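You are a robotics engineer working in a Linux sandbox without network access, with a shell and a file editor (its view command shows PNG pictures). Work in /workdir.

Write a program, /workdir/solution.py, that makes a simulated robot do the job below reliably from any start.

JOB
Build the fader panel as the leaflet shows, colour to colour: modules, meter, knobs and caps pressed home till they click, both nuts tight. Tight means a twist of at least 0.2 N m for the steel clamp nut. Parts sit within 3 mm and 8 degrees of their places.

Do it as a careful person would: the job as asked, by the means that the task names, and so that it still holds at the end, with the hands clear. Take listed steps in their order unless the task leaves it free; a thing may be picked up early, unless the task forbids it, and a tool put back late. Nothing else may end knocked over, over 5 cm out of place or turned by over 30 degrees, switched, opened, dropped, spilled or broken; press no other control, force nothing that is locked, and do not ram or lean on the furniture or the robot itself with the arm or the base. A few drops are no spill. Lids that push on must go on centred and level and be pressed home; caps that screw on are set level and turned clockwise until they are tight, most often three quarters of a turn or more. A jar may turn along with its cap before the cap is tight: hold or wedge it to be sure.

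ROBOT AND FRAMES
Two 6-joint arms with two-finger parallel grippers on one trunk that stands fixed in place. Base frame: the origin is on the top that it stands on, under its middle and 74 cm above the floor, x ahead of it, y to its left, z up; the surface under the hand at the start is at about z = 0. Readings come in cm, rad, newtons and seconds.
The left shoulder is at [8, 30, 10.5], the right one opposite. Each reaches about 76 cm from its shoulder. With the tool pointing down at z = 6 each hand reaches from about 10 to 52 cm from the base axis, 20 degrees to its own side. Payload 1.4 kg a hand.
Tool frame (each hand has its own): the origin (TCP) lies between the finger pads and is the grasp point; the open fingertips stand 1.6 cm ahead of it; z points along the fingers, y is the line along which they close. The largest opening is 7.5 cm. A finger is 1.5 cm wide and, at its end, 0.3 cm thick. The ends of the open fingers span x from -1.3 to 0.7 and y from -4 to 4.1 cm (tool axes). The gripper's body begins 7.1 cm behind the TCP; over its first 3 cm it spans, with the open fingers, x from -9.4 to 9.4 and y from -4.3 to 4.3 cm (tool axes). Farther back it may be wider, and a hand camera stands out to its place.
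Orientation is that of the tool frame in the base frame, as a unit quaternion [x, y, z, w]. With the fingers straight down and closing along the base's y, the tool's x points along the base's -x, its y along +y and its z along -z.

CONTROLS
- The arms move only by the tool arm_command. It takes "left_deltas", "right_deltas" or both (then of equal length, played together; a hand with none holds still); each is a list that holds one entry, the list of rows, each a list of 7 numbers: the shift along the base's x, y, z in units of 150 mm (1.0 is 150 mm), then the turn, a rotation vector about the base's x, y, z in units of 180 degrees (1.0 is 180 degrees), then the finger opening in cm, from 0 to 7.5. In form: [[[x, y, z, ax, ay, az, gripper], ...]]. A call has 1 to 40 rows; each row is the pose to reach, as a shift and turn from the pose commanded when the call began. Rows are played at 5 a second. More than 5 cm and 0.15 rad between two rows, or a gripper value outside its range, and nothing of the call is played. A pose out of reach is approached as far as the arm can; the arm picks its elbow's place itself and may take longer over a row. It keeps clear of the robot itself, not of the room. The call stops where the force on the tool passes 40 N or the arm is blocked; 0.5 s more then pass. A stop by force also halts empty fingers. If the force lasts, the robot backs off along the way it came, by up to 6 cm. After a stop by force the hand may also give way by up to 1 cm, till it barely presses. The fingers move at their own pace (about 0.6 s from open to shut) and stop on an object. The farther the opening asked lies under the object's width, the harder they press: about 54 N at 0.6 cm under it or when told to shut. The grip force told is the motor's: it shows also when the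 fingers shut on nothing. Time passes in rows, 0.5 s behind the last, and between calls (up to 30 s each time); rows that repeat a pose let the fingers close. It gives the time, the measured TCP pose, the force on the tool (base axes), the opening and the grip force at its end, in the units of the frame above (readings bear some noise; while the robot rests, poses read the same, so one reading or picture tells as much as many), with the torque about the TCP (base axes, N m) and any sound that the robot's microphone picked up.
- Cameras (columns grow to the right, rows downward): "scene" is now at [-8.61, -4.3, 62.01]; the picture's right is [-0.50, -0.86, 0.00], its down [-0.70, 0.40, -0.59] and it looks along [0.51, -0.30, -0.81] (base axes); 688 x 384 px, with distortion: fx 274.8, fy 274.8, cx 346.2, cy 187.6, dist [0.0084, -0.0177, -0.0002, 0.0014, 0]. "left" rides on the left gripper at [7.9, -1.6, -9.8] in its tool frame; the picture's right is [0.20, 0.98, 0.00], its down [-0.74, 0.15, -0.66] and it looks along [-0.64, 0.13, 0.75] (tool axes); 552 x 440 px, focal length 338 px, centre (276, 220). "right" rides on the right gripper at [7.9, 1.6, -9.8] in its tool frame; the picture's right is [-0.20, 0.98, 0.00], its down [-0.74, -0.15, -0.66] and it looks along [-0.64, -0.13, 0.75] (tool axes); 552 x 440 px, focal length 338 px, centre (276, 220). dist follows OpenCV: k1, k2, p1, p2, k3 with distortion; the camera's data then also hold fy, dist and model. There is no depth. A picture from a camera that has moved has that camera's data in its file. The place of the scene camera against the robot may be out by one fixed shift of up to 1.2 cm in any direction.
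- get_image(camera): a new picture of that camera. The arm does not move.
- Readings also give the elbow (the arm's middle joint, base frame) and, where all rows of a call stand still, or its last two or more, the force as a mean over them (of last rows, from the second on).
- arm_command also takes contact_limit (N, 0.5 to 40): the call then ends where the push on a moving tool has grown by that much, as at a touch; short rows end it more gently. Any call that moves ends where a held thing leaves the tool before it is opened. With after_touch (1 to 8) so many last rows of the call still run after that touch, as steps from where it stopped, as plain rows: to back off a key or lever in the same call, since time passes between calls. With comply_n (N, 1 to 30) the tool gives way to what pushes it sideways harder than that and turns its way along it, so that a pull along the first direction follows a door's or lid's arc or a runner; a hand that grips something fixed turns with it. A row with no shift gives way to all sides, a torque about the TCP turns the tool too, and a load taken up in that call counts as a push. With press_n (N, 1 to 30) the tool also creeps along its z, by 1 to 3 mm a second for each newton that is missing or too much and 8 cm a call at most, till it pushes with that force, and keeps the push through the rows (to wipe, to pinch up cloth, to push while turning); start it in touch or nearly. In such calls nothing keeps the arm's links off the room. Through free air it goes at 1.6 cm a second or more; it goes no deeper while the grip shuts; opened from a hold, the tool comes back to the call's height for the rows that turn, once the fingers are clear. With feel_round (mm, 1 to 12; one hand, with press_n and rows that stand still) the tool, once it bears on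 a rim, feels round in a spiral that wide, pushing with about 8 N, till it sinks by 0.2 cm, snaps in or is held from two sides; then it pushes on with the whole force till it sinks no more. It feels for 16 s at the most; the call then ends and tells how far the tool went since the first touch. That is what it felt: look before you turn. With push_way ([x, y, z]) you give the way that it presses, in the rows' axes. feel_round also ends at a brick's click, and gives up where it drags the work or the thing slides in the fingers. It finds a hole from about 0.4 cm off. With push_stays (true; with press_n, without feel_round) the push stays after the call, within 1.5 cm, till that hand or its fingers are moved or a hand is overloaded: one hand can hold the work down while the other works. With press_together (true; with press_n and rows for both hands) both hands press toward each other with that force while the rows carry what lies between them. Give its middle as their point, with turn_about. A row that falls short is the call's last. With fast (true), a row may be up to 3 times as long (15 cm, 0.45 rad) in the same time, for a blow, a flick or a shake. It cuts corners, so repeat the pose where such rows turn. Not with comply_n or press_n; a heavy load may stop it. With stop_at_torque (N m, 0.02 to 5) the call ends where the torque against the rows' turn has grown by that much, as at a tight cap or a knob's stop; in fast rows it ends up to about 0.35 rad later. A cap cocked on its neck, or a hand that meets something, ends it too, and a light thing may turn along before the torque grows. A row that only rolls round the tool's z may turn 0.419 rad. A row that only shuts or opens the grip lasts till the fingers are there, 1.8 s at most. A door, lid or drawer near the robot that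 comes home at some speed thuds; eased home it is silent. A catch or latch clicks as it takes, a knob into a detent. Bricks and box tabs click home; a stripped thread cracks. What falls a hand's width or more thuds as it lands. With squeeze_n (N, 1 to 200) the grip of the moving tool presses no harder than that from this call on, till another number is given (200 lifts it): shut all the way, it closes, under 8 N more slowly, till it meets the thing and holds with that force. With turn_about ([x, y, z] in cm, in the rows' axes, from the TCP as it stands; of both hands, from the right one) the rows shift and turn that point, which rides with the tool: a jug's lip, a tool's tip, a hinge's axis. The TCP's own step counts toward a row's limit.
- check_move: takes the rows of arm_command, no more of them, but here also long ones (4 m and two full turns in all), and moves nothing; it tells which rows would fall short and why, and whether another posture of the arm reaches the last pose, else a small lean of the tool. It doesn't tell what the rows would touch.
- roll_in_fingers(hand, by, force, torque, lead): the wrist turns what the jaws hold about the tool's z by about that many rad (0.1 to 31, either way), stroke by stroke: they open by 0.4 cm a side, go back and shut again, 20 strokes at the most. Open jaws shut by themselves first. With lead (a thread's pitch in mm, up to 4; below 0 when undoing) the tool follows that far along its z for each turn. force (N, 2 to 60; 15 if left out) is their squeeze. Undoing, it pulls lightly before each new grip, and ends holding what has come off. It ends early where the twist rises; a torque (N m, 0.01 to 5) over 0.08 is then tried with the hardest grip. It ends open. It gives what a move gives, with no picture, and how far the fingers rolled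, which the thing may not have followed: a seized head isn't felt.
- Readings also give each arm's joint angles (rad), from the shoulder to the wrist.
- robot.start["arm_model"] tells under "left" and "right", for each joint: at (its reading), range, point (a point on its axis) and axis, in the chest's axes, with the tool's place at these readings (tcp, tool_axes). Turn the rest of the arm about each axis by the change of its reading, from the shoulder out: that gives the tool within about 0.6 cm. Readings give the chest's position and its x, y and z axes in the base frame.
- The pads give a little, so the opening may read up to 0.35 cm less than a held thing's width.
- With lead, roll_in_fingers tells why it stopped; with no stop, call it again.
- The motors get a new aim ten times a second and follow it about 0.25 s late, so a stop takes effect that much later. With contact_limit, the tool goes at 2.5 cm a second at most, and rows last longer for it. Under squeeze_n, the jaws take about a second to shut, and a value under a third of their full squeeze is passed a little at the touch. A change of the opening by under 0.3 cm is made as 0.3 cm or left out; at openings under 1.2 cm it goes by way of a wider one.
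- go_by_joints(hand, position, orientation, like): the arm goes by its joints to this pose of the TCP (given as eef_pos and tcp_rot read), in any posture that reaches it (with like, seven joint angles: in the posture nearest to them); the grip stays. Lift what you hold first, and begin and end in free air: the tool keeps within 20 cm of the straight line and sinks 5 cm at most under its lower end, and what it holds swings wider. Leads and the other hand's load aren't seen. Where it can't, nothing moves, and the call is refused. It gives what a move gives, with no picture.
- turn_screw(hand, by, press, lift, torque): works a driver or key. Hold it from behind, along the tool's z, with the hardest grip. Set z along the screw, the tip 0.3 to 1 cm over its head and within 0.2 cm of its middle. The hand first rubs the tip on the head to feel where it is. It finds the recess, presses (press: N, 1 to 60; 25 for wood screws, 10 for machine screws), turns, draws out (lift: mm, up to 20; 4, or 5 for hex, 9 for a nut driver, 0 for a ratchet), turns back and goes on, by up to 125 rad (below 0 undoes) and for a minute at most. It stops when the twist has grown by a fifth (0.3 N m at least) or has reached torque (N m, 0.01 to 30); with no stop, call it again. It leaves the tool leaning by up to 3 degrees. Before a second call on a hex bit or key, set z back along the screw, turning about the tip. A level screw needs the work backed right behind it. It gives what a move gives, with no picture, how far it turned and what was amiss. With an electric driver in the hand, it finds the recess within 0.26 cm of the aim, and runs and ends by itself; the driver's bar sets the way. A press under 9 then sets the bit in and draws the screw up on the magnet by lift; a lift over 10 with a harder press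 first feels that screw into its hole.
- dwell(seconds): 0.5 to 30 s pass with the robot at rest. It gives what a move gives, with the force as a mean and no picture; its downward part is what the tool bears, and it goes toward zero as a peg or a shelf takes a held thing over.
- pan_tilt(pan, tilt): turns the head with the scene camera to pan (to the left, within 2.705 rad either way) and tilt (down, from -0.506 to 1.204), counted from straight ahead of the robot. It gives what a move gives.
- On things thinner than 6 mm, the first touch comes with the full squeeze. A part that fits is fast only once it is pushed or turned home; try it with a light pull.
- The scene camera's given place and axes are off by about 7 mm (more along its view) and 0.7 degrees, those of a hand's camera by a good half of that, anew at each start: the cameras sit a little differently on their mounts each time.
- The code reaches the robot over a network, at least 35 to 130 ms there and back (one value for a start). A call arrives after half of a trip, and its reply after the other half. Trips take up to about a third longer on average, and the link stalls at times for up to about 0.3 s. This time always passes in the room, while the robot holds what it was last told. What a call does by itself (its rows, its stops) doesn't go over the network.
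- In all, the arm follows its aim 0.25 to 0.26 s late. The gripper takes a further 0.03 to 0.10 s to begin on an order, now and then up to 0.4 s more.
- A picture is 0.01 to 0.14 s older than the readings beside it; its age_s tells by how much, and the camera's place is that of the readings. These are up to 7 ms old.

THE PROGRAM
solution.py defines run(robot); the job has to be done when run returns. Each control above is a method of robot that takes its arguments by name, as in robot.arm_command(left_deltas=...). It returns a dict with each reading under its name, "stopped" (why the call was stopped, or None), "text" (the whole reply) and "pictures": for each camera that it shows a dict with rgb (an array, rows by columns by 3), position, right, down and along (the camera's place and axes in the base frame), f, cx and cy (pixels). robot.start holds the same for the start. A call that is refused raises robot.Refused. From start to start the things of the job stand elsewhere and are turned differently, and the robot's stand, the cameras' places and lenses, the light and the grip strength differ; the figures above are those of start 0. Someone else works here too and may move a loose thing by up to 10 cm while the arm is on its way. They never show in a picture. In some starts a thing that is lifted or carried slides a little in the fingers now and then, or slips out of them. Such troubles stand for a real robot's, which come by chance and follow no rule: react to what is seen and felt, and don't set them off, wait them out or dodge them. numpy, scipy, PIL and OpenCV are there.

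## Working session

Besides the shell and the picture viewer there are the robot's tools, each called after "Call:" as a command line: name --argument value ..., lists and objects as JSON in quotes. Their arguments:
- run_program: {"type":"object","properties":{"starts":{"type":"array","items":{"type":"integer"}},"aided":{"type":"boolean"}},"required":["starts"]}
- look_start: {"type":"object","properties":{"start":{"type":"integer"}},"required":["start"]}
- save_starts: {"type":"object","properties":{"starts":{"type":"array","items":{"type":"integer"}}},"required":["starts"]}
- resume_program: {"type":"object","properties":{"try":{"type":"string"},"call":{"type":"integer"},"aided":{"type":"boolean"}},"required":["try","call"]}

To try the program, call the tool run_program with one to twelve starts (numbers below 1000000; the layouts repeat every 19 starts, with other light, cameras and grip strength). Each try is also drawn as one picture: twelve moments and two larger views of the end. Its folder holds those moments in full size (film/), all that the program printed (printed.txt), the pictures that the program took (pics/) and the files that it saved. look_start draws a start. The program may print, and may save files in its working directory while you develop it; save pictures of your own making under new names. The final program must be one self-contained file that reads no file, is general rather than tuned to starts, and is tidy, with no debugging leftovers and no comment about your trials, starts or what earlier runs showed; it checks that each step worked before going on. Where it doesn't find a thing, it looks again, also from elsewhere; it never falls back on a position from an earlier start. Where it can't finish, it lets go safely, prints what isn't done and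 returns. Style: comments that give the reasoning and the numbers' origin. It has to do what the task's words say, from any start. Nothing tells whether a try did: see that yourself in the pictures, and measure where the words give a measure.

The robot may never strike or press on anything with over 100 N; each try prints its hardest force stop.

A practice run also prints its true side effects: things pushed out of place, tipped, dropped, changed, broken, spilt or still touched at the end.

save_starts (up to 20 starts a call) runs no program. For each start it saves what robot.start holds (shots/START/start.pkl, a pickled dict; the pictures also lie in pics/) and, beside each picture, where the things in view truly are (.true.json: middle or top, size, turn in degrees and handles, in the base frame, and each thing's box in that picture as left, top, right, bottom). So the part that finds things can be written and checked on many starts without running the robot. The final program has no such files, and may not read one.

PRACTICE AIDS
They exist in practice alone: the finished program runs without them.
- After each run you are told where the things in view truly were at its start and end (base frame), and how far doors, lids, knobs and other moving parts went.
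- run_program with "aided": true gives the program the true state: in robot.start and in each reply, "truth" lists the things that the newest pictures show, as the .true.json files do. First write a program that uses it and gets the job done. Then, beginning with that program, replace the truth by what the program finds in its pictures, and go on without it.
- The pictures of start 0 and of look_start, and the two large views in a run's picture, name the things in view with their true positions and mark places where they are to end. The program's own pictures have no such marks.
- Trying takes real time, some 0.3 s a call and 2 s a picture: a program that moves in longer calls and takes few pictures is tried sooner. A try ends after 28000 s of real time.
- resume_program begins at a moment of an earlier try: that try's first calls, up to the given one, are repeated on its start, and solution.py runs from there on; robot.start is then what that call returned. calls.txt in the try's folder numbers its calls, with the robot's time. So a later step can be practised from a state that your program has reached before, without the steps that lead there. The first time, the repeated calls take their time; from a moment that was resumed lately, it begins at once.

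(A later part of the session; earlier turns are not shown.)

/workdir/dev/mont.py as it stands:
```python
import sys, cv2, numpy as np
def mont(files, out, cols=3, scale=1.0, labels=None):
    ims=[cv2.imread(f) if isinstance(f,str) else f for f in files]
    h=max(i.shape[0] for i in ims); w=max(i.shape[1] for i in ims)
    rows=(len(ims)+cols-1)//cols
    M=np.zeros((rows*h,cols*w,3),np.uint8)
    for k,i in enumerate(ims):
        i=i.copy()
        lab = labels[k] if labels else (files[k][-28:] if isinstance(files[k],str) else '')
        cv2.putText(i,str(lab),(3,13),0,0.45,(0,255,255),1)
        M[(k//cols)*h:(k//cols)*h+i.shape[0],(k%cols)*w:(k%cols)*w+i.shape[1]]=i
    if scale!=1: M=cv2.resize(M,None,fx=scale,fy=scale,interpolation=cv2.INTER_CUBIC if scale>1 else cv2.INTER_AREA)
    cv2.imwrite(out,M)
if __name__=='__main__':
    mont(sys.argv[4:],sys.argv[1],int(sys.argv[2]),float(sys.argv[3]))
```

View /workdir/view/a.png

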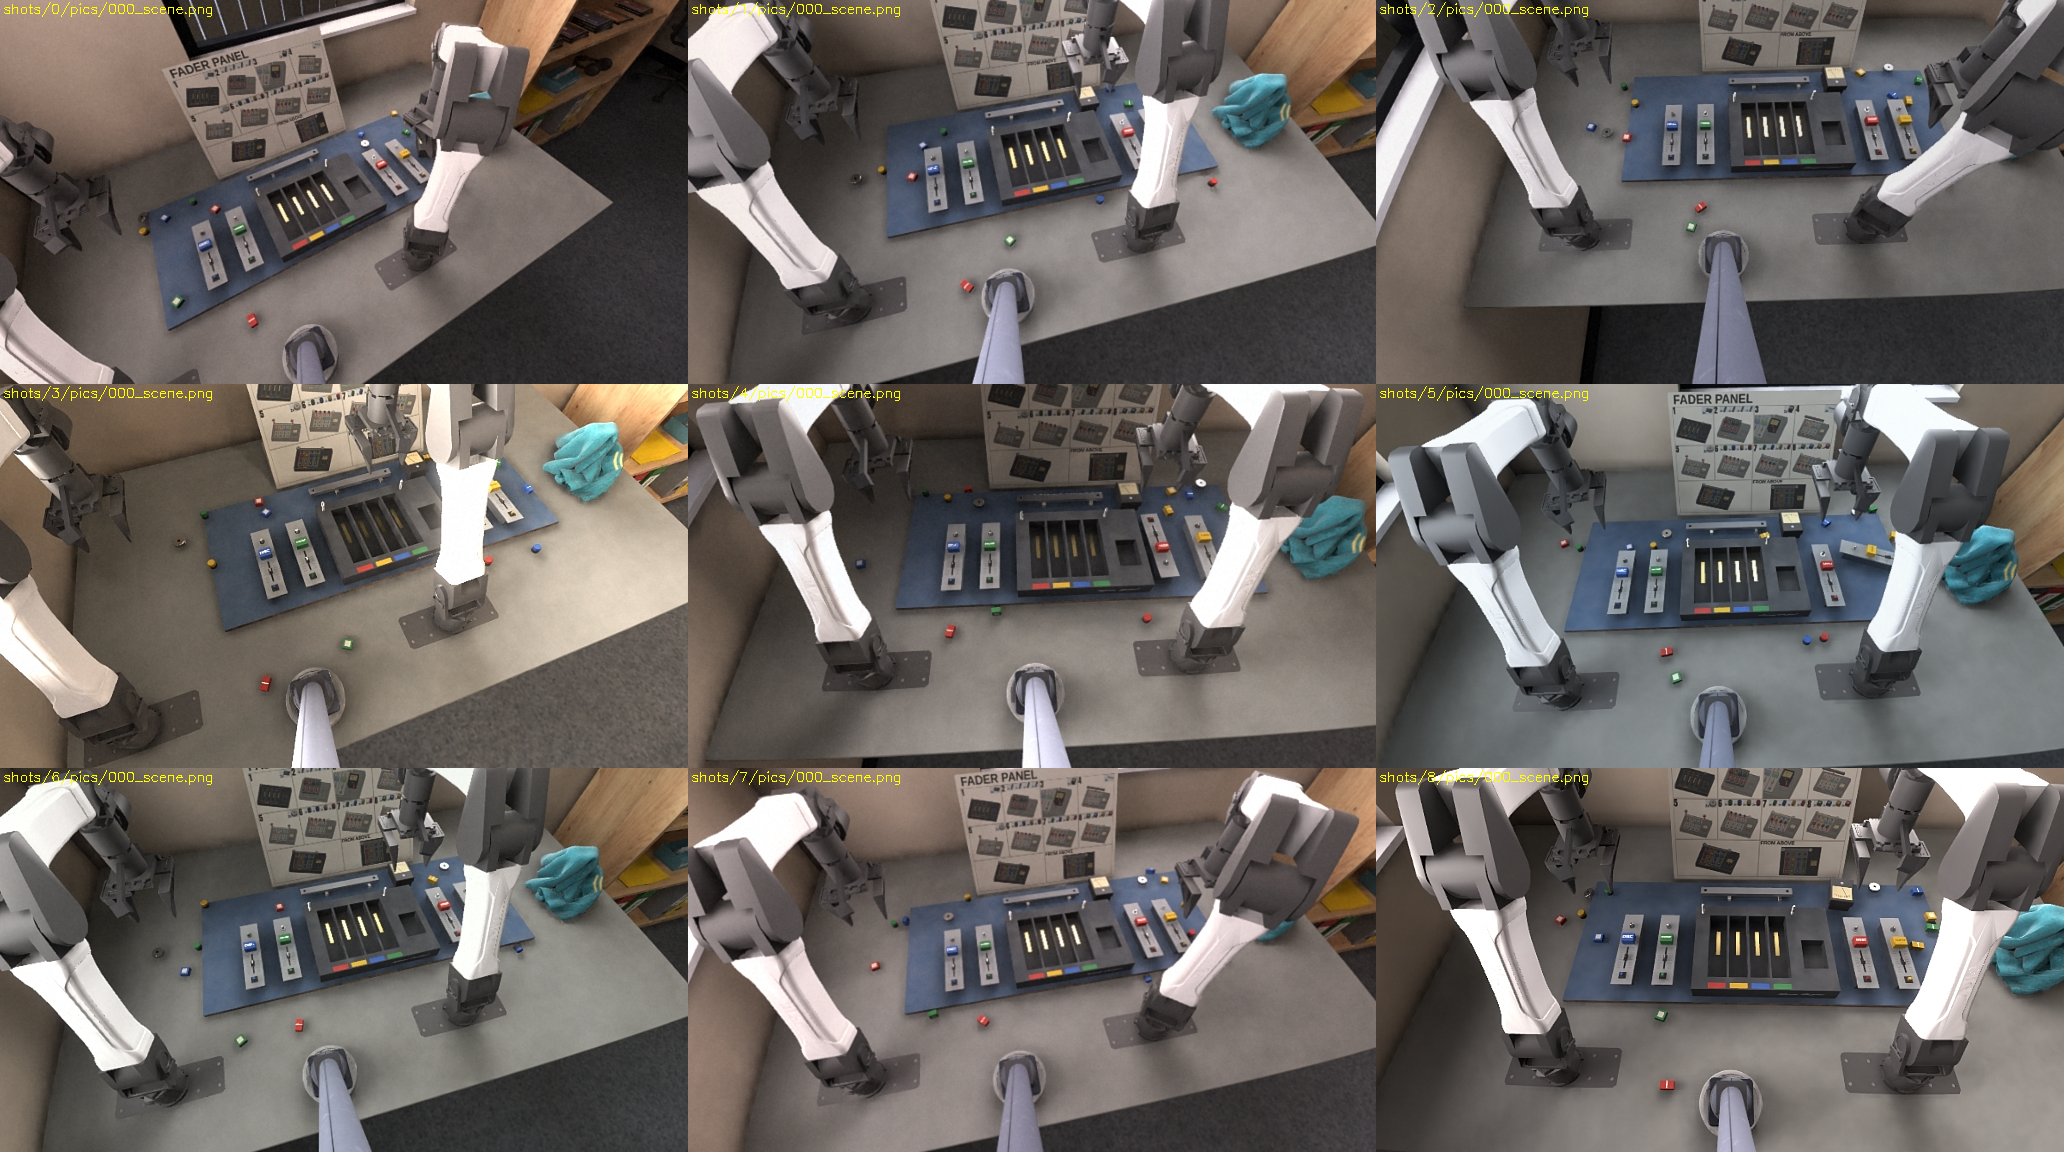

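```bash
cd /workdir; cat > solution.py <<'E'
import numpy as np, time, os, pickle
from scipy.spatial.transform import Rotation as Rot

def run(robot):
    print(os.getcwd(), os.listdir('.'), os.cpu_count())
    print([a for a in dir(robot) if not a.startswith('_')])
    s = robot.start
    print(s.keys())
    if 'truth' in s: print(s['truth'])
    cmd = {h: (np.array(s[h+'_eef_pos']), Rot.from_quat(s[h+'_tcp_rot'])) for h in ('left','right')}
    def move(h, p, R, g=7.5, hold=2):
        p0, R0 = cmd[h]
        d = np.array(p)-p0; rv = (R*R0.inv()).as_rotvec()
        n = int(max(1, np.ceil(np.linalg.norm(d)/3), np.ceil(np.linalg.norm(rv)/0.13)))
        rows = [[*(d*k/n/15), *(rv*k/n/np.pi), g] for k in range(1,n+1)]
        rows += [rows[-1]]*hold
        rows = [[float(v) for v in r] for r in rows]
        t=time.time()
        print('CHECK', robot.check_move(**{h+'_deltas':[rows]})['text'])
        r = robot.arm_command(**{h+'_deltas':[rows]})
        cmd[h] = (np.array(p), R)
        print('MOVE', h, p, R.as_quat().round(3), round(time.time()-t,2)); print(r['text']); print(list(r.keys()), list(r['pictures'].keys()))
        return r
    down = Rot.from_quat([0,1,0,0])
    def ori(yaw, pitch): return Rot.from_euler('z',yaw,degrees=True)*Rot.from_euler('y',-pitch,degrees=True)*down
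    move('right',[30,-30,22],ori(0,30))
    for y,z in [(-22,24),(-6,24),(-6,14),(-22,14)]:
        move('right',[42,y,z],ori(0,35), g=7.5)
        t=time.time(); r=robot.get_image(camera='right'); print('IMG',time.time()-t, r['text'])
    robot.pan_tilt(pan=-0.2,tilt=0.7)
    move('right',[30,-40,20],ori(0,20))
    r=robot.get_image(camera='scene')
E
```

```text
(no output)
```

Call:
run_program --starts '[0]' --aided true

```text
start 0: the program ran to its end; ended at 15 s after 18 calls; force stops 0; side effects: none; picture: runs/003_start0/film.png
truly, at the start (base frame, cm): module clamp bar middle [46.5, -13.5, 2.3], turned -90.0 degrees; red channel module middle [29.5, -36.5, 3.1], turned -90.0 degrees; red gain knob middle [16.8, -53.8, 0.8], turned 94.0 degrees; red fader cap middle [11.9, 7.9, 0.7], turned -85.0 degrees; red square keycap middle [41.9, 7.6, 1.6], turned -147.0 degrees; yellow channel module middle [29.5, -44.5, 3.1], turned -90.0 degrees; yellow gain knob middle [44.8, 24.9, 0.9], turned 49.0 degrees; yellow fader cap middle [44.4, -56.1, 1.7], turned 49.0 degrees; yellow square keycap middle [49.9, -54.8, 1.6], turned -16.0 degrees; blue channel module middle [29.5, 11.5, 3.1], turned -90.0 degrees; blue fader cap middle [46.7, -39.7, 1.7], turned 44.0 degrees; blue square keycap middle [45.6, 19.5, 1.6], turned 130.0 degrees; green channel module middle [29.5, 3.5, 3.1], turned -90.0 degrees; green gain knob middle [47.0, 12.1, 1.9], turned -18.0 degrees; green fader cap middle [40.3, -52.6, 1.7], turned 116.0 degrees; green square keycap middle [22.9, 20.4, 1.6], turned -57.0 degrees
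truly, at the end (base frame, cm): module clamp bar middle [46.5, -13.5, 2.3], turned -90.0 degrees; red channel module middle [29.5, -36.5, 3.1], turned -90.0 degrees; red fader cap middle [11.9, 7.9, 0.7], turned -85.0 degrees; red square keycap middle [41.9, 7.6, 1.6], turned -147.0 degrees; yellow channel module middle [29.5, -44.5, 3.1], turned -90.0 degrees; yellow gain knob middle [44.8, 24.9, 0.9], turned 49.0 degrees; yellow fader cap middle [44.4, -56.1, 1.7], turned 49.0 degrees; yellow square keycap middle [49.9, -54.8, 1.6], turned -16.0 degrees; blue channel module middle [29.5, 11.5, 3.1], turned -90.0 degrees; blue fader cap middle [46.7, -39.7, 1.7], turned 44.0 degrees; blue square keycap middle [45.6, 19.5, 1.6], turned 130.0 degrees; green channel module middle [29.5, 3.5, 3.1], turned -90.0 degrees; green gain knob middle [47.0, 12.1, 1.9], turned -18.0 degrees; green fader cap middle [40.3, -52.6, 1.7], turned 116.0 degrees; green square keycap middle [22.9, 20.4, 1.6], turned -57.0 degrees; needle meter middle [31.9, -53.3, 2.8], turned -121.0 degrees
, -21.88, 13.77]
right_tcp_rot: [0.005, 0.955, -0.005, 0.295]
right_wrist_force: [2.8, 0.1, 1.9]
right_mean force: [3.2, 1.04, 1.68]
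right_wrist_torque: [-0.05, 0.05, -0.06]
right_opening: 7.5
right_gripper_force: 0.0
right_joint angles: [0.267, 0.003, 0.0, 1.836, 0.723, 1.733, 0.23]
right_elbow: [8.0, -29.41, 36.9]
right joints allow a turn about the tool's z of: [1.92, -2.269]
chest position: [0.01, -0.02, 10.5]
chest axes: [[1.0, 0.0, 0.0], [0.0, 1.0, 0.0], [0.0, 0.0, 1.0]]
head pan, tilt: [-0.527, 0.935]
['stopped', 'text', 'time_s', 'left_eef_pos', 'left_tcp_rot', 'left_wrist_force', 'left_mean force', 'left_wrist_torque', 'left_opening', 'left_gripper_force', 'left_joint angles', 'left_elbow', 'right_eef_pos', 'right_tcp_rot', 'right_wrist_force', 'right_mean force', 'right_wrist_torque', 'right_opening', 'right_gripper_force', 'right_joint angles', 'right_elbow', "right joints allow a turn about the tool's z of", 'chest position', 'chest axes', 'head pan, tilt', 'truth', 'pictures'] []
IMG 0.39163780212402344 taken
CHECK every row is in reach
MOVE right [30, -40, 20] [0.    0.985 0.    0.174] 2.29
time_s: 15.1
left_eef_pos: [39.77, 29.4, 10.86]
left_tcp_rot: [-0.002, 1.0, -0.005, -0.005]
left_wrist_force: [0.2, 0.1, 0.2]
left_mean force: [0.33, -0.03, 0.2]
left_wrist_torque: [-0.01, -0.01, 0.0]
left_opening: 7.5
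left_gripper_force: 0.1
left_joint angles: [0.01, 0.44, 0.0, 1.354, 1.36, 1.56, 0.014]
left_elbow: [19.21, 29.9, 34.4]
right_eef_pos: [29.99, -40.08, 19.53]
right_tcp_rot: [0.005, 0.986, -0.004, 0.168]
right_wrist_force: [-0.6, 1.2, -2.2]
right_mean force: [-0.34, 0.45, -1.62]
right_wrist_torque: [-0.07, -0.01, -0.03]
right_opening: 7.5
right_gripper_force: 0.0
right_joint angles: [-0.415, -0.143, 0.0, 1.669, 1.3, 1.445, -0.386]
right_elbow: [4.38, -29.29, 36.61]
right joints allow a turn about the tool's z of: [2.618, -1.745]
chest position: [0.01, -0.02, 10.5]
chest axes: [[1.0, 0.0, 0.0], [0.0, 1.0, 0.0], [0.0, 0.0, 1.0]]
head pan, tilt: [-0.199, 0.702]
['stopped', 'text', 'time_s', 'left_eef_pos', 'left_tcp_rot', 'left_wrist_force', 'left_mean force', 'left_wrist_torque', 'left_opening', 'left_gripper_force', 'left_joint angles', 'left_elbow', 'right_eef_pos', 'right_tcp_rot', 'right_wrist_force', 'right_mean force', 'right_wrist_torque', 'right_opening', 'right_gripper_force', 'right_joint angles', 'right_elbow', "right joints allow a turn about the tool's z of", 'chest position', 'chest axes', 'head pan, tilt', 'truth', 'pictures'] []
```

```bash
cd /workdir; ls -R runs/003_start0 | head -60; cat runs/003_start0/calls.txt; head -c 700 runs/003_start0/printed.txt; echo; grep -E "^(MOVE|IMG|CHECK|right_eef|right_tcp|time_s)" runs/003_start0/printed.txt; python3 - <<'E'
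import cv2,glob,sys
sys.path.insert(0,'dev')
from mont import mont
fs=sorted(glob.glob('runs/003_start0/pics/*right.png'))
print(fs)
mont([cv2.rotate(cv2.imread(f),cv2.ROTATE_180) for f in fs[-4:]],'view/a.png',2,1.7)
E
```

```text
runs/003_start0:
calls.txt
film
film.png
pics
printed.txt
solution.py

runs/003_start0/film:
00_0s.png
01_0s.png
02_7s.png
03_7s.png
04_7s.png
05_12s.png
06_12s.png
07_15s.png
08_15s.png
09_15s.png
10_15s.png
11_15s.png

runs/003_start0/pics:
000_left.json
000_left.png
000_right.json
000_right.png
000_scene.json
000_scene.png
005_right.json
005_right.png
009_right.json
009_right.png
012_right.json
012_right.png
015_right.json
015_right.png
020_scene.json
020_scene.png
1 0.1 s check_move
2 2.6 s arm_command
3 2.7 s check_move
4 4.7 s arm_command
5 4.7 s get_image
6 4.8 s check_move
7 7.0 s arm_command
8 7.0 s get_image
9 7.1 s check_move
10 8.8 s arm_command
11 8.9 s get_image
12 9.0 s check_move
13 11.1 s arm_command
14 11.2 s get_image
15 12.5 s pan_tilt
16 12.6 s check_move
17 15.1 s arm_command
18 15.2 s get_image
/workdir/runs/003_start0 ['.link', 'solution.py', 'printed.txt', 'pics'] 2
['Refused', 'start']
dict_keys(['stopped', 'text', 'time_s', 'left_eef_pos', 'left_tcp_rot', 'left_wrist_force', 'left_wrist_torque', 'left_opening', 'left_gripper_force', 'left_joint angles', 'left_elbow', 'right_eef_pos', 'right_tcp_rot', 'right_wrist_force', 'right_wrist_torque', 'right_opening', 'right_gripper_force', 'right_joint angles', 'right_elbow', 'chest position', 'chest axes', 'head pan, tilt', 'truth', 'pictures', 'arm_model'])
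[{'name': 'module clamp bar', 'centre': [46.5, -13.5, 2.3], 'size': [21.6, 2.0, 0.9], 'yaw': -90.0, 'tilt': 0, 'foot_top_z': [1.8, 2.7]}, {'name': 'red channel module', 'centre': 
CHECK every row is in reach
MOVE right [30, -30, 22] [0.    0.966 0.    0.259] 2.09
time_s: 2.6
right_eef_pos: [29.65, -29.91, 21.23]
right_tcp_rot: [-0.005, 0.97, 0.006, 0.242]
CHECK every row is in reach
MOVE right [42, -22, 24] [0.    0.954 0.    0.301] 1.65
time_s: 4.7
right_eef_pos: [41.46, -22.05, 23.54]
right_tcp_rot: [-0.005, 0.956, 0.005, 0.293]
IMG 0.737032413482666 taken
CHECK every row is in reach
MOVE right [42, -6, 24] [0.    0.954 0.    0.301] 1.71
time_s: 7.0
right_eef_pos: [41.66, -5.92, 24.08]
right_tcp_rot: [-0.004, 0.953, 0.009, 0.302]
IMG 0.553267240524292 taken
CHECK every row is in reach
MOVE right [42, -6, 14] [0.    0.954 0.    0.301] 1.45
time_s: 8.8
right_eef_pos: [41.85, -5.68, 13.36]
right_tcp_rot: [-0.005, 0.957, -0.003, 0.289]
IMG 0.3950815200805664 taken
CHECK every row is in reach
MOVE right [42, -22, 14] [0.    0.954 0.    0.301] 1.74
time_s: 11.1
right_eef_pos: [41.97, -21.88, 13.77]
right_tcp_rot: [0.005, 0.955, -0.005, 0.295]
IMG 0.39163780212402344 taken
CHECK every row is in reach
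MOVE right [30, -40, 20] [0.    0.985 0.    0.174] 2.29
time_s: 15.1
right_eef_pos: [29.99, -40.08, 19.53]
right_tcp_rot: [0.005, 0.986, -0.004, 0.168]
['runs/003_start0/pics/000_right.png', 'runs/003_start0/pics/005_right.png', 'runs/003_start0/pics/009_right.png', 'runs/003_start0/pics/012_right.png', 'runs/003_start0/pics/015_right.png']
```

View /workdir/view/a.png

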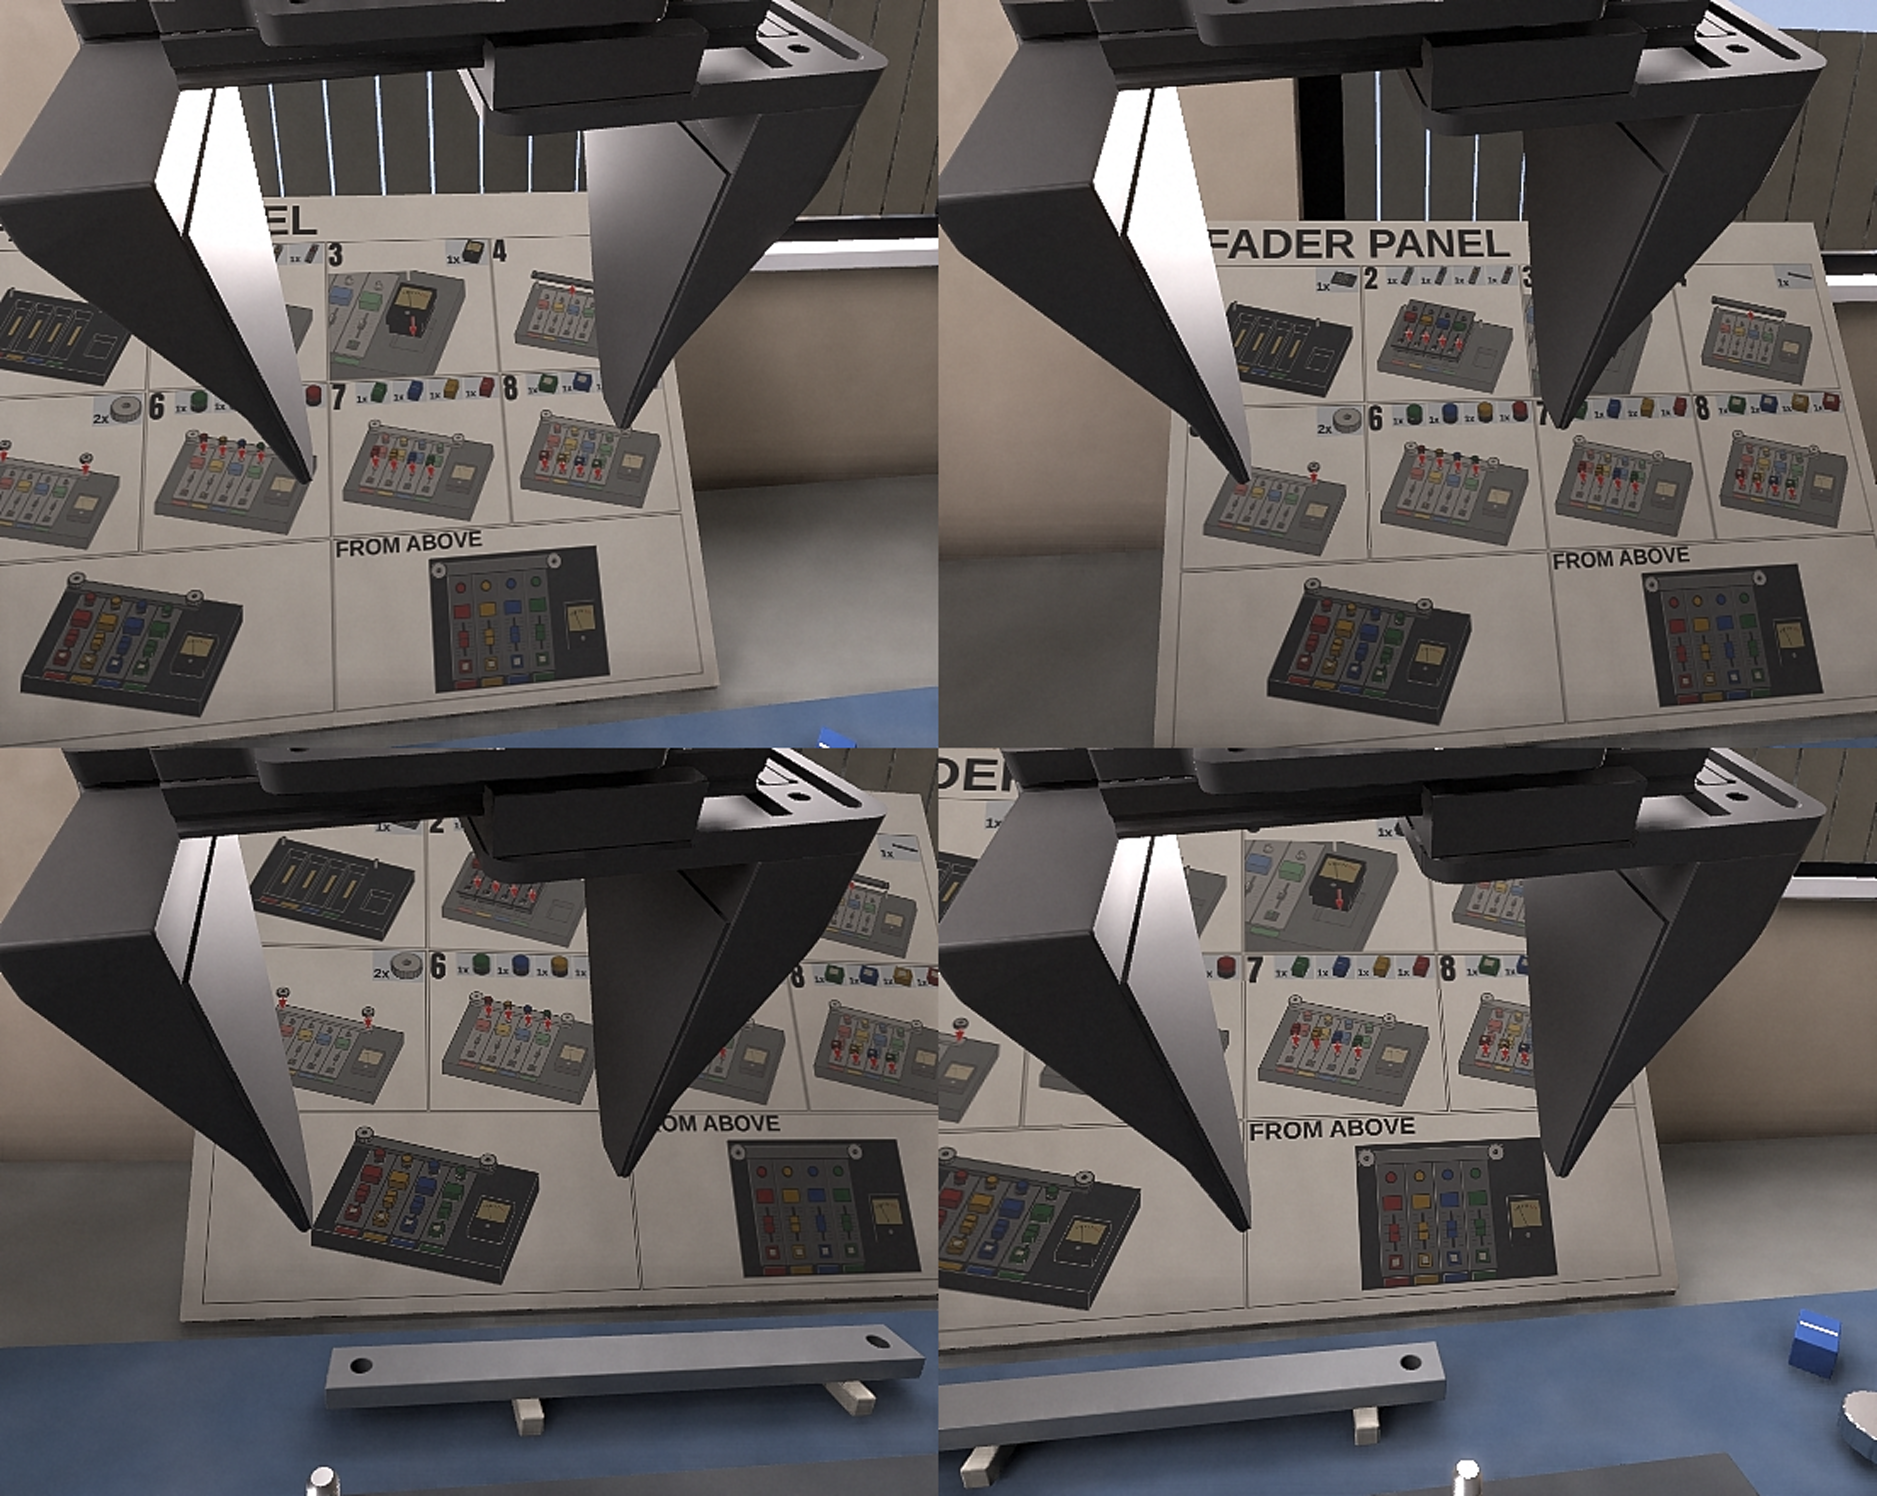

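```bash
cd /workdir; cat > dev/base.py <<'E'
import numpy as np, time, os, pickle
from scipy.spatial.transform import Rotation as Rot
DOWN = Rot.from_quat([0,1,0,0])
def ori(yaw, pitch=0, roll=0):
    return Rot.from_euler('z',yaw,degrees=True)*Rot.from_euler('y',-pitch,degrees=True)*Rot.from_euler('x',roll,degrees=True)*DOWN
class Bot:
    def __init__(s, robot):
        s.r=robot; st=robot.start; s.last=st
        s.cmd={h:(np.array(st[h+'_eef_pos']),Rot.from_quat(st[h+'_tcp_rot'])) for h in ('left','right')}
        s.g={h:7.5 for h in s.cmd}
        s.log=[]
    def move(s,h,p,R=None,g=None,hold=2,step=3,**kw):
        p0,R0=s.cmd[h]
        if R is None: R=R0
        if g is not None: s.g[h]=g
        d=np.array(p,float)-p0; rv=(R*R0.inv()).as_rotvec()
        n=int(max(1,np.ceil(np.linalg.norm(d)/step),np.ceil(np.linalg.norm(rv)/0.13)))
        rows=[[float(v) for v in [*(d*k/n/15),*(rv*k/n/np.pi),s.g[h]]] for k in range(1,n+1)]
        rows+=[rows[-1]]*hold
        r=s.r.arm_command(**{h+'_deltas':[rows]},**kw); s.last=r
        s.cmd[h]=(np.array(p,float),R)
        e=np.array(r[h+'_eef_pos'])-p; er=np.degrees((Rot.from_quat(r[h+'_tcp_rot'])*R.inv()).as_rotvec())
        extra=[l for l in r['text'].split('\n') if not l.startswith(('left','right','chest','head','time'))]
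        print(h,np.round(p,2),'err',e.round(2),er.round(1),'F',r[h+'_wrist_force'],'op',r[h+'_opening'],r['stopped'] or '',extra or '')
        return r
    def pic(s,c,tag=''):
        r=s.r.get_image(camera=c)
        s.log.append(dict(cam=c,tag=tag,pic=r['pictures'][c],read={k:v for k,v in s.last.items() if k not in('pictures',)},keys=list(r.keys()),truth=r.get('truth')))
        return r
    def save(s):
        pickle.dump(dict(log=s.log,start={k:v for k,v in s.r.start.items()}),open('log.pkl','wb'))
E
cat > solution.py <<'E'
import sys; sys.path.insert(0,'/workdir/dev')
from base import *
def run(robot):
    b=Bot(robot)
    h='right'
    b.move(h,[33,-30,14],ori(0))
    for p,o in [([34,-14,13],(0,)),([28,-14,10],(0,)),([40,-14,10],(0,)),([40,-5,10],(0,)),([40,-22,10],(0,)),([30,-26,10],(0,)),([28,-6,10],(0,)),
                ([31,-10,12],(60,)),([31,-16,12],(90,)),([31,-20,14],(-60,)),([31,-14,13],(-85,)),([30,-16,13],(0,-15)),([33,-14,20],(0,10)),([36,-14,10],(0,25)),
                ([26,-40,10],(0,)),([36,-40,10],(0,)),([30,-40,10],(80,)),([30,-42,10],(-90,)),([44,-40,8],(0,)),([45,-53,8],(0,)),([32,-54,10],(-30,)),([18,-54,7],(-60,))]:
        b.move(h,p,ori(*o)); b.pic(h)
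    b.move(h,[25,-40,14],ori(0))
    for g in (6,4.5,3,2,1.5,0):
        b.move(h,[25,-40,14],g=g,hold=4); b.pic(h)
    print(b.log[0]['keys'])
    b.save()
E
```

```text
(no output)
```

Call:
run_program --starts '[2]'

```text
start 2: the program ran to its end; ended at 73 s after 58 calls; force stops 0; side effects: none; picture: runs/004_start2/film.png
truly, at the start (base frame, cm): module clamp bar middle [46.5, -13.5, 2.3], turned -90.0 degrees; red channel module middle [29.5, -36.5, 3.1], turned -90.0 degrees; red fader cap middle [11.5, 4.8, 0.7], turned -144.0 degrees; red square keycap middle [30.0, 23.2, 1.6], turned -96.0 degrees; yellow channel module middle [29.5, -44.5, 3.1], turned -90.0 degrees; yellow gain knob middle [40.3, 22.0, 1.9], turned -115.0 degrees; yellow fader cap middle [39.0, -49.3, 1.7], turned -99.0 degrees; yellow square keycap middle [49.3, -39.1, 1.6], turned -57.0 degrees; blue channel module middle [29.5, 11.5, 3.1], turned -90.0 degrees; blue fader cap middle [40.9, -45.8, 1.7], turned -57.0 degrees; blue square keycap middle [34.1, 33.1, 0.6], turned -16.0 degrees; green channel module middle [29.5, 3.5, 3.1], turned -90.0 degrees; green gain knob middle [47.1, 26.0, 0.9], turned -156.0 degrees; green fader cap middle [46.1, -54.2, 1.7], turned 69.0 degrees; green square keycap middle [7.0, 6.9, 0.6], turned -108.0 degrees; needle meter middle [45.7, -30.5, 2.8], turned -90.0 degrees
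truly, at the end (base frame, cm): module clamp bar middle [46.5, -13.5, 2.3], turned -90.0 degrees; red channel module middle [29.5, -36.5, 3.1], turned -90.0 degrees; red gain knob middle [16.6, -53.1, 0.8], turned 83.0 degrees; red fader cap middle [11.5, 4.8, 0.7], turned -144.0 degrees; red square keycap middle [30.0, 23.2, 1.6], turned -96.0 degrees; yellow channel module middle [29.5, -44.5, 3.1], turned -90.0 degrees; yellow gain knob middle [40.3, 22.0, 1.9], turned -115.0 degrees; yellow fader cap middle [39.0, -49.3, 1.7], turned -99.0 degrees; yellow square keycap middle [49.3, -39.1, 1.6], turned -57.0 degrees; blue channel module middle [29.5, 11.5, 3.1], turned -90.0 degrees; blue fader cap middle [40.9, -45.8, 1.7], turned -57.0 degrees; blue square keycap middle [34.1, 33.1, 0.6], turned -16.0 degrees; green channel module middle [29.5, 3.5, 3.1], turned -90.0 degrees; green gain knob middle [47.1, 26.0, 0.9], turned -156.0 degrees; green square keycap middle [7.0, 6.9, 0.6], turned -108.0 degrees; needle meter middle [45.7, -30.5, 2.8], turned -90.0 degrees
] err [-0.21  0.14  0.19] [ 0.5 -0.5 -0.6] F [-3.5, -1.6, -1.3] op 7.51  
right [40 -5 10] err [-0.2  -0.01  0.29] [ 0.6 -0.5  0.7] F [-5.1, -3.5, -2.5] op 7.51  
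right [ 40 -22  10] err [-0.06  0.03 -0.63] [-0.3  1.4 -0.8] F [4.4, 1.3, 0.2] op 7.51  
right [ 30 -26  10] err [0.02 0.17 0.  ] [-0.2  0.6 -0.5] F [2.2, 1.3, 1.7] op 7.51  
right [28 -6 10] err [-0.26 -0.1   0.08] [ 0.6 -0.1  0.6] F [-1.9, -3.2, -1.0] op 7.51  
right [ 31 -10  12] err [-0.32  0.1  -0.24] [ 0.1  0.3 -0.7] F [-2.1, -1.6, -1.7] op 7.51  
right [ 31 -16  12] err [-0.01  0.21 -0.15] [-0.3  0.8 -0.6] F [2.7, 2.3, 1.6] op 7.51  
right [ 31 -20  14] err [ 0.42  0.17 -0.09] [ 0.  -0.2  0.9] F [3.1, 0.8, 0.4] op 7.51  
right [ 31 -14  13] err [-0.02  0.    0.1 ] [-0.   0.3  0.7] F [2.1, -0.1, 0.8] op 7.51  
right [ 30 -16  13] err [ 0.06  0.04 -0.16] [ -1.7  -2.6 -12. ] F [-4.1, -1.8, -2.1] op 7.51  
right [ 33 -14  20] err [-0.33  0.09 -0.92] [ 2.5  0.7 -9.9] F [-0.5, -1.3, -0.5] op 7.51  
right [ 36 -14  10] err [ 0.01  0.34 -0.47] [ 5.6 -0.2 -9.5] F [2.5, 1.7, 1.2] op 7.51  
right [ 26 -40  10] err [-0.07  0.45 -0.32] [  1.4  -2.  -11.4] F [-2.2, 2.4, -1.8] op 7.51  
right [ 36 -40  10] err [-0.12  0.23 -0.06] [  1.5  -2.3 -10.2] F [-4.5, 1.6, -1.5] op 7.51  
right [ 30 -40  10] err [ 0.48  0.13 -0.29] [  2.1   0.9 -11.8] F [2.1, -0.7, -0.2] op 7.51  
right [ 30 -42  10] err [ 0.26  0.45 -0.24] [-1.  -1.3 -9.3] F [2.1, -0.7, 1.3] op 7.51  
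right [ 44 -40   8] err [-0.04  0.04  0.15] [  1.1  -2.4 -11.5] F [-4.9, 0.9, -2.2] op 7.51  
right [ 45 -53   8] err [-0.12  1.95  0.24] [  0.7  -2.6 -11.5] F [-5.8, 3.4, -2.0] op 7.51  
right [ 32 -54  10] err [-0.14  1.92 -0.59] [ 0.8 -1.6 -9.8] F [2.1, -2.8, 0.7] op 7.51  
right [ 18 -54   7] err [-0.18  1.9  -0.39] [-0.3 -1.8 -9.9] F [1.6, -2.0, 1.0] op 7.51  
right [ 25 -40  14] err [-0.3   2.04 -0.87] [  1.6  -0.8 -11.4] F [-0.6, -0.3, -1.9] op 7.51  
right [ 25 -40  14] err [-0.3   2.02 -0.83] [  1.6  -0.8 -11.1] F [-1.5, 0.6, -1.8] op 5.99  
right [ 25 -40  14] err [-0.28  2.02 -0.8 ] [  1.5  -0.8 -11.1] F [-0.3, 0.7, -2.2] op 4.51  
right [ 25 -40  14] err [-0.26  2.   -0.78] [  1.6  -0.9 -11.1] F [-0.8, -0.1, -1.1] op 3.0  
right [ 25 -40  14] err [-0.25  1.98 -0.77] [  1.6  -0.9 -11.1] F [-1.1, 0.9, -1.2] op 2.0  
right [ 25 -40  14] err [-0.24  2.   -0.75] [  1.6  -1.  -11.1] F [0.2, -0.2, -0.6] op 1.52  
right [ 25 -40  14] err [-0.23  1.98 -0.76] [  1.6  -1.  -11.2] F [0.3, 0.4, -1.5] op 0.0  
['stopped', 'text', 'taken', 'pictures']
```

```bash
cd /workdir; cat > dev/show.py <<'E'
import sys,pickle,cv2,numpy as np
sys.path.insert(0,'/workdir/dev')
from mont import mont
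def show(run,idx,out='view/a.png',cols=2,scale=1.6,rot=True):
    L=pickle.load(open(f'/workdir/runs/{run}/log.pkl','rb'))['log']
    ims=[]
    for i in idx:
        im=np.ascontiguousarray(L[i]['pic']['rgb'][...,::-1])
        if rot and L[i]['cam']!='scene': im=cv2.rotate(im,cv2.ROTATE_180)
        ims.append(im)
    mont(ims,out,cols,scale,labels=[f"{i} {L[i]['tag']}" for i in idx])
if __name__=='__main__':
    show(sys.argv[1],[int(i) for i in sys.argv[2].split(',')],sys.argv[3],int(sys.argv[4]),float(sys.argv[5]))
E
python3 dev/show.py 004_start2 0,1,2,3,4,5,6,8,10 view/a.png 3 1.2; python3 dev/show.py 004_start2 14,15,16,17,18,19,21,25,27 view/b.png 3 1.2
```

```text
(no output)
```

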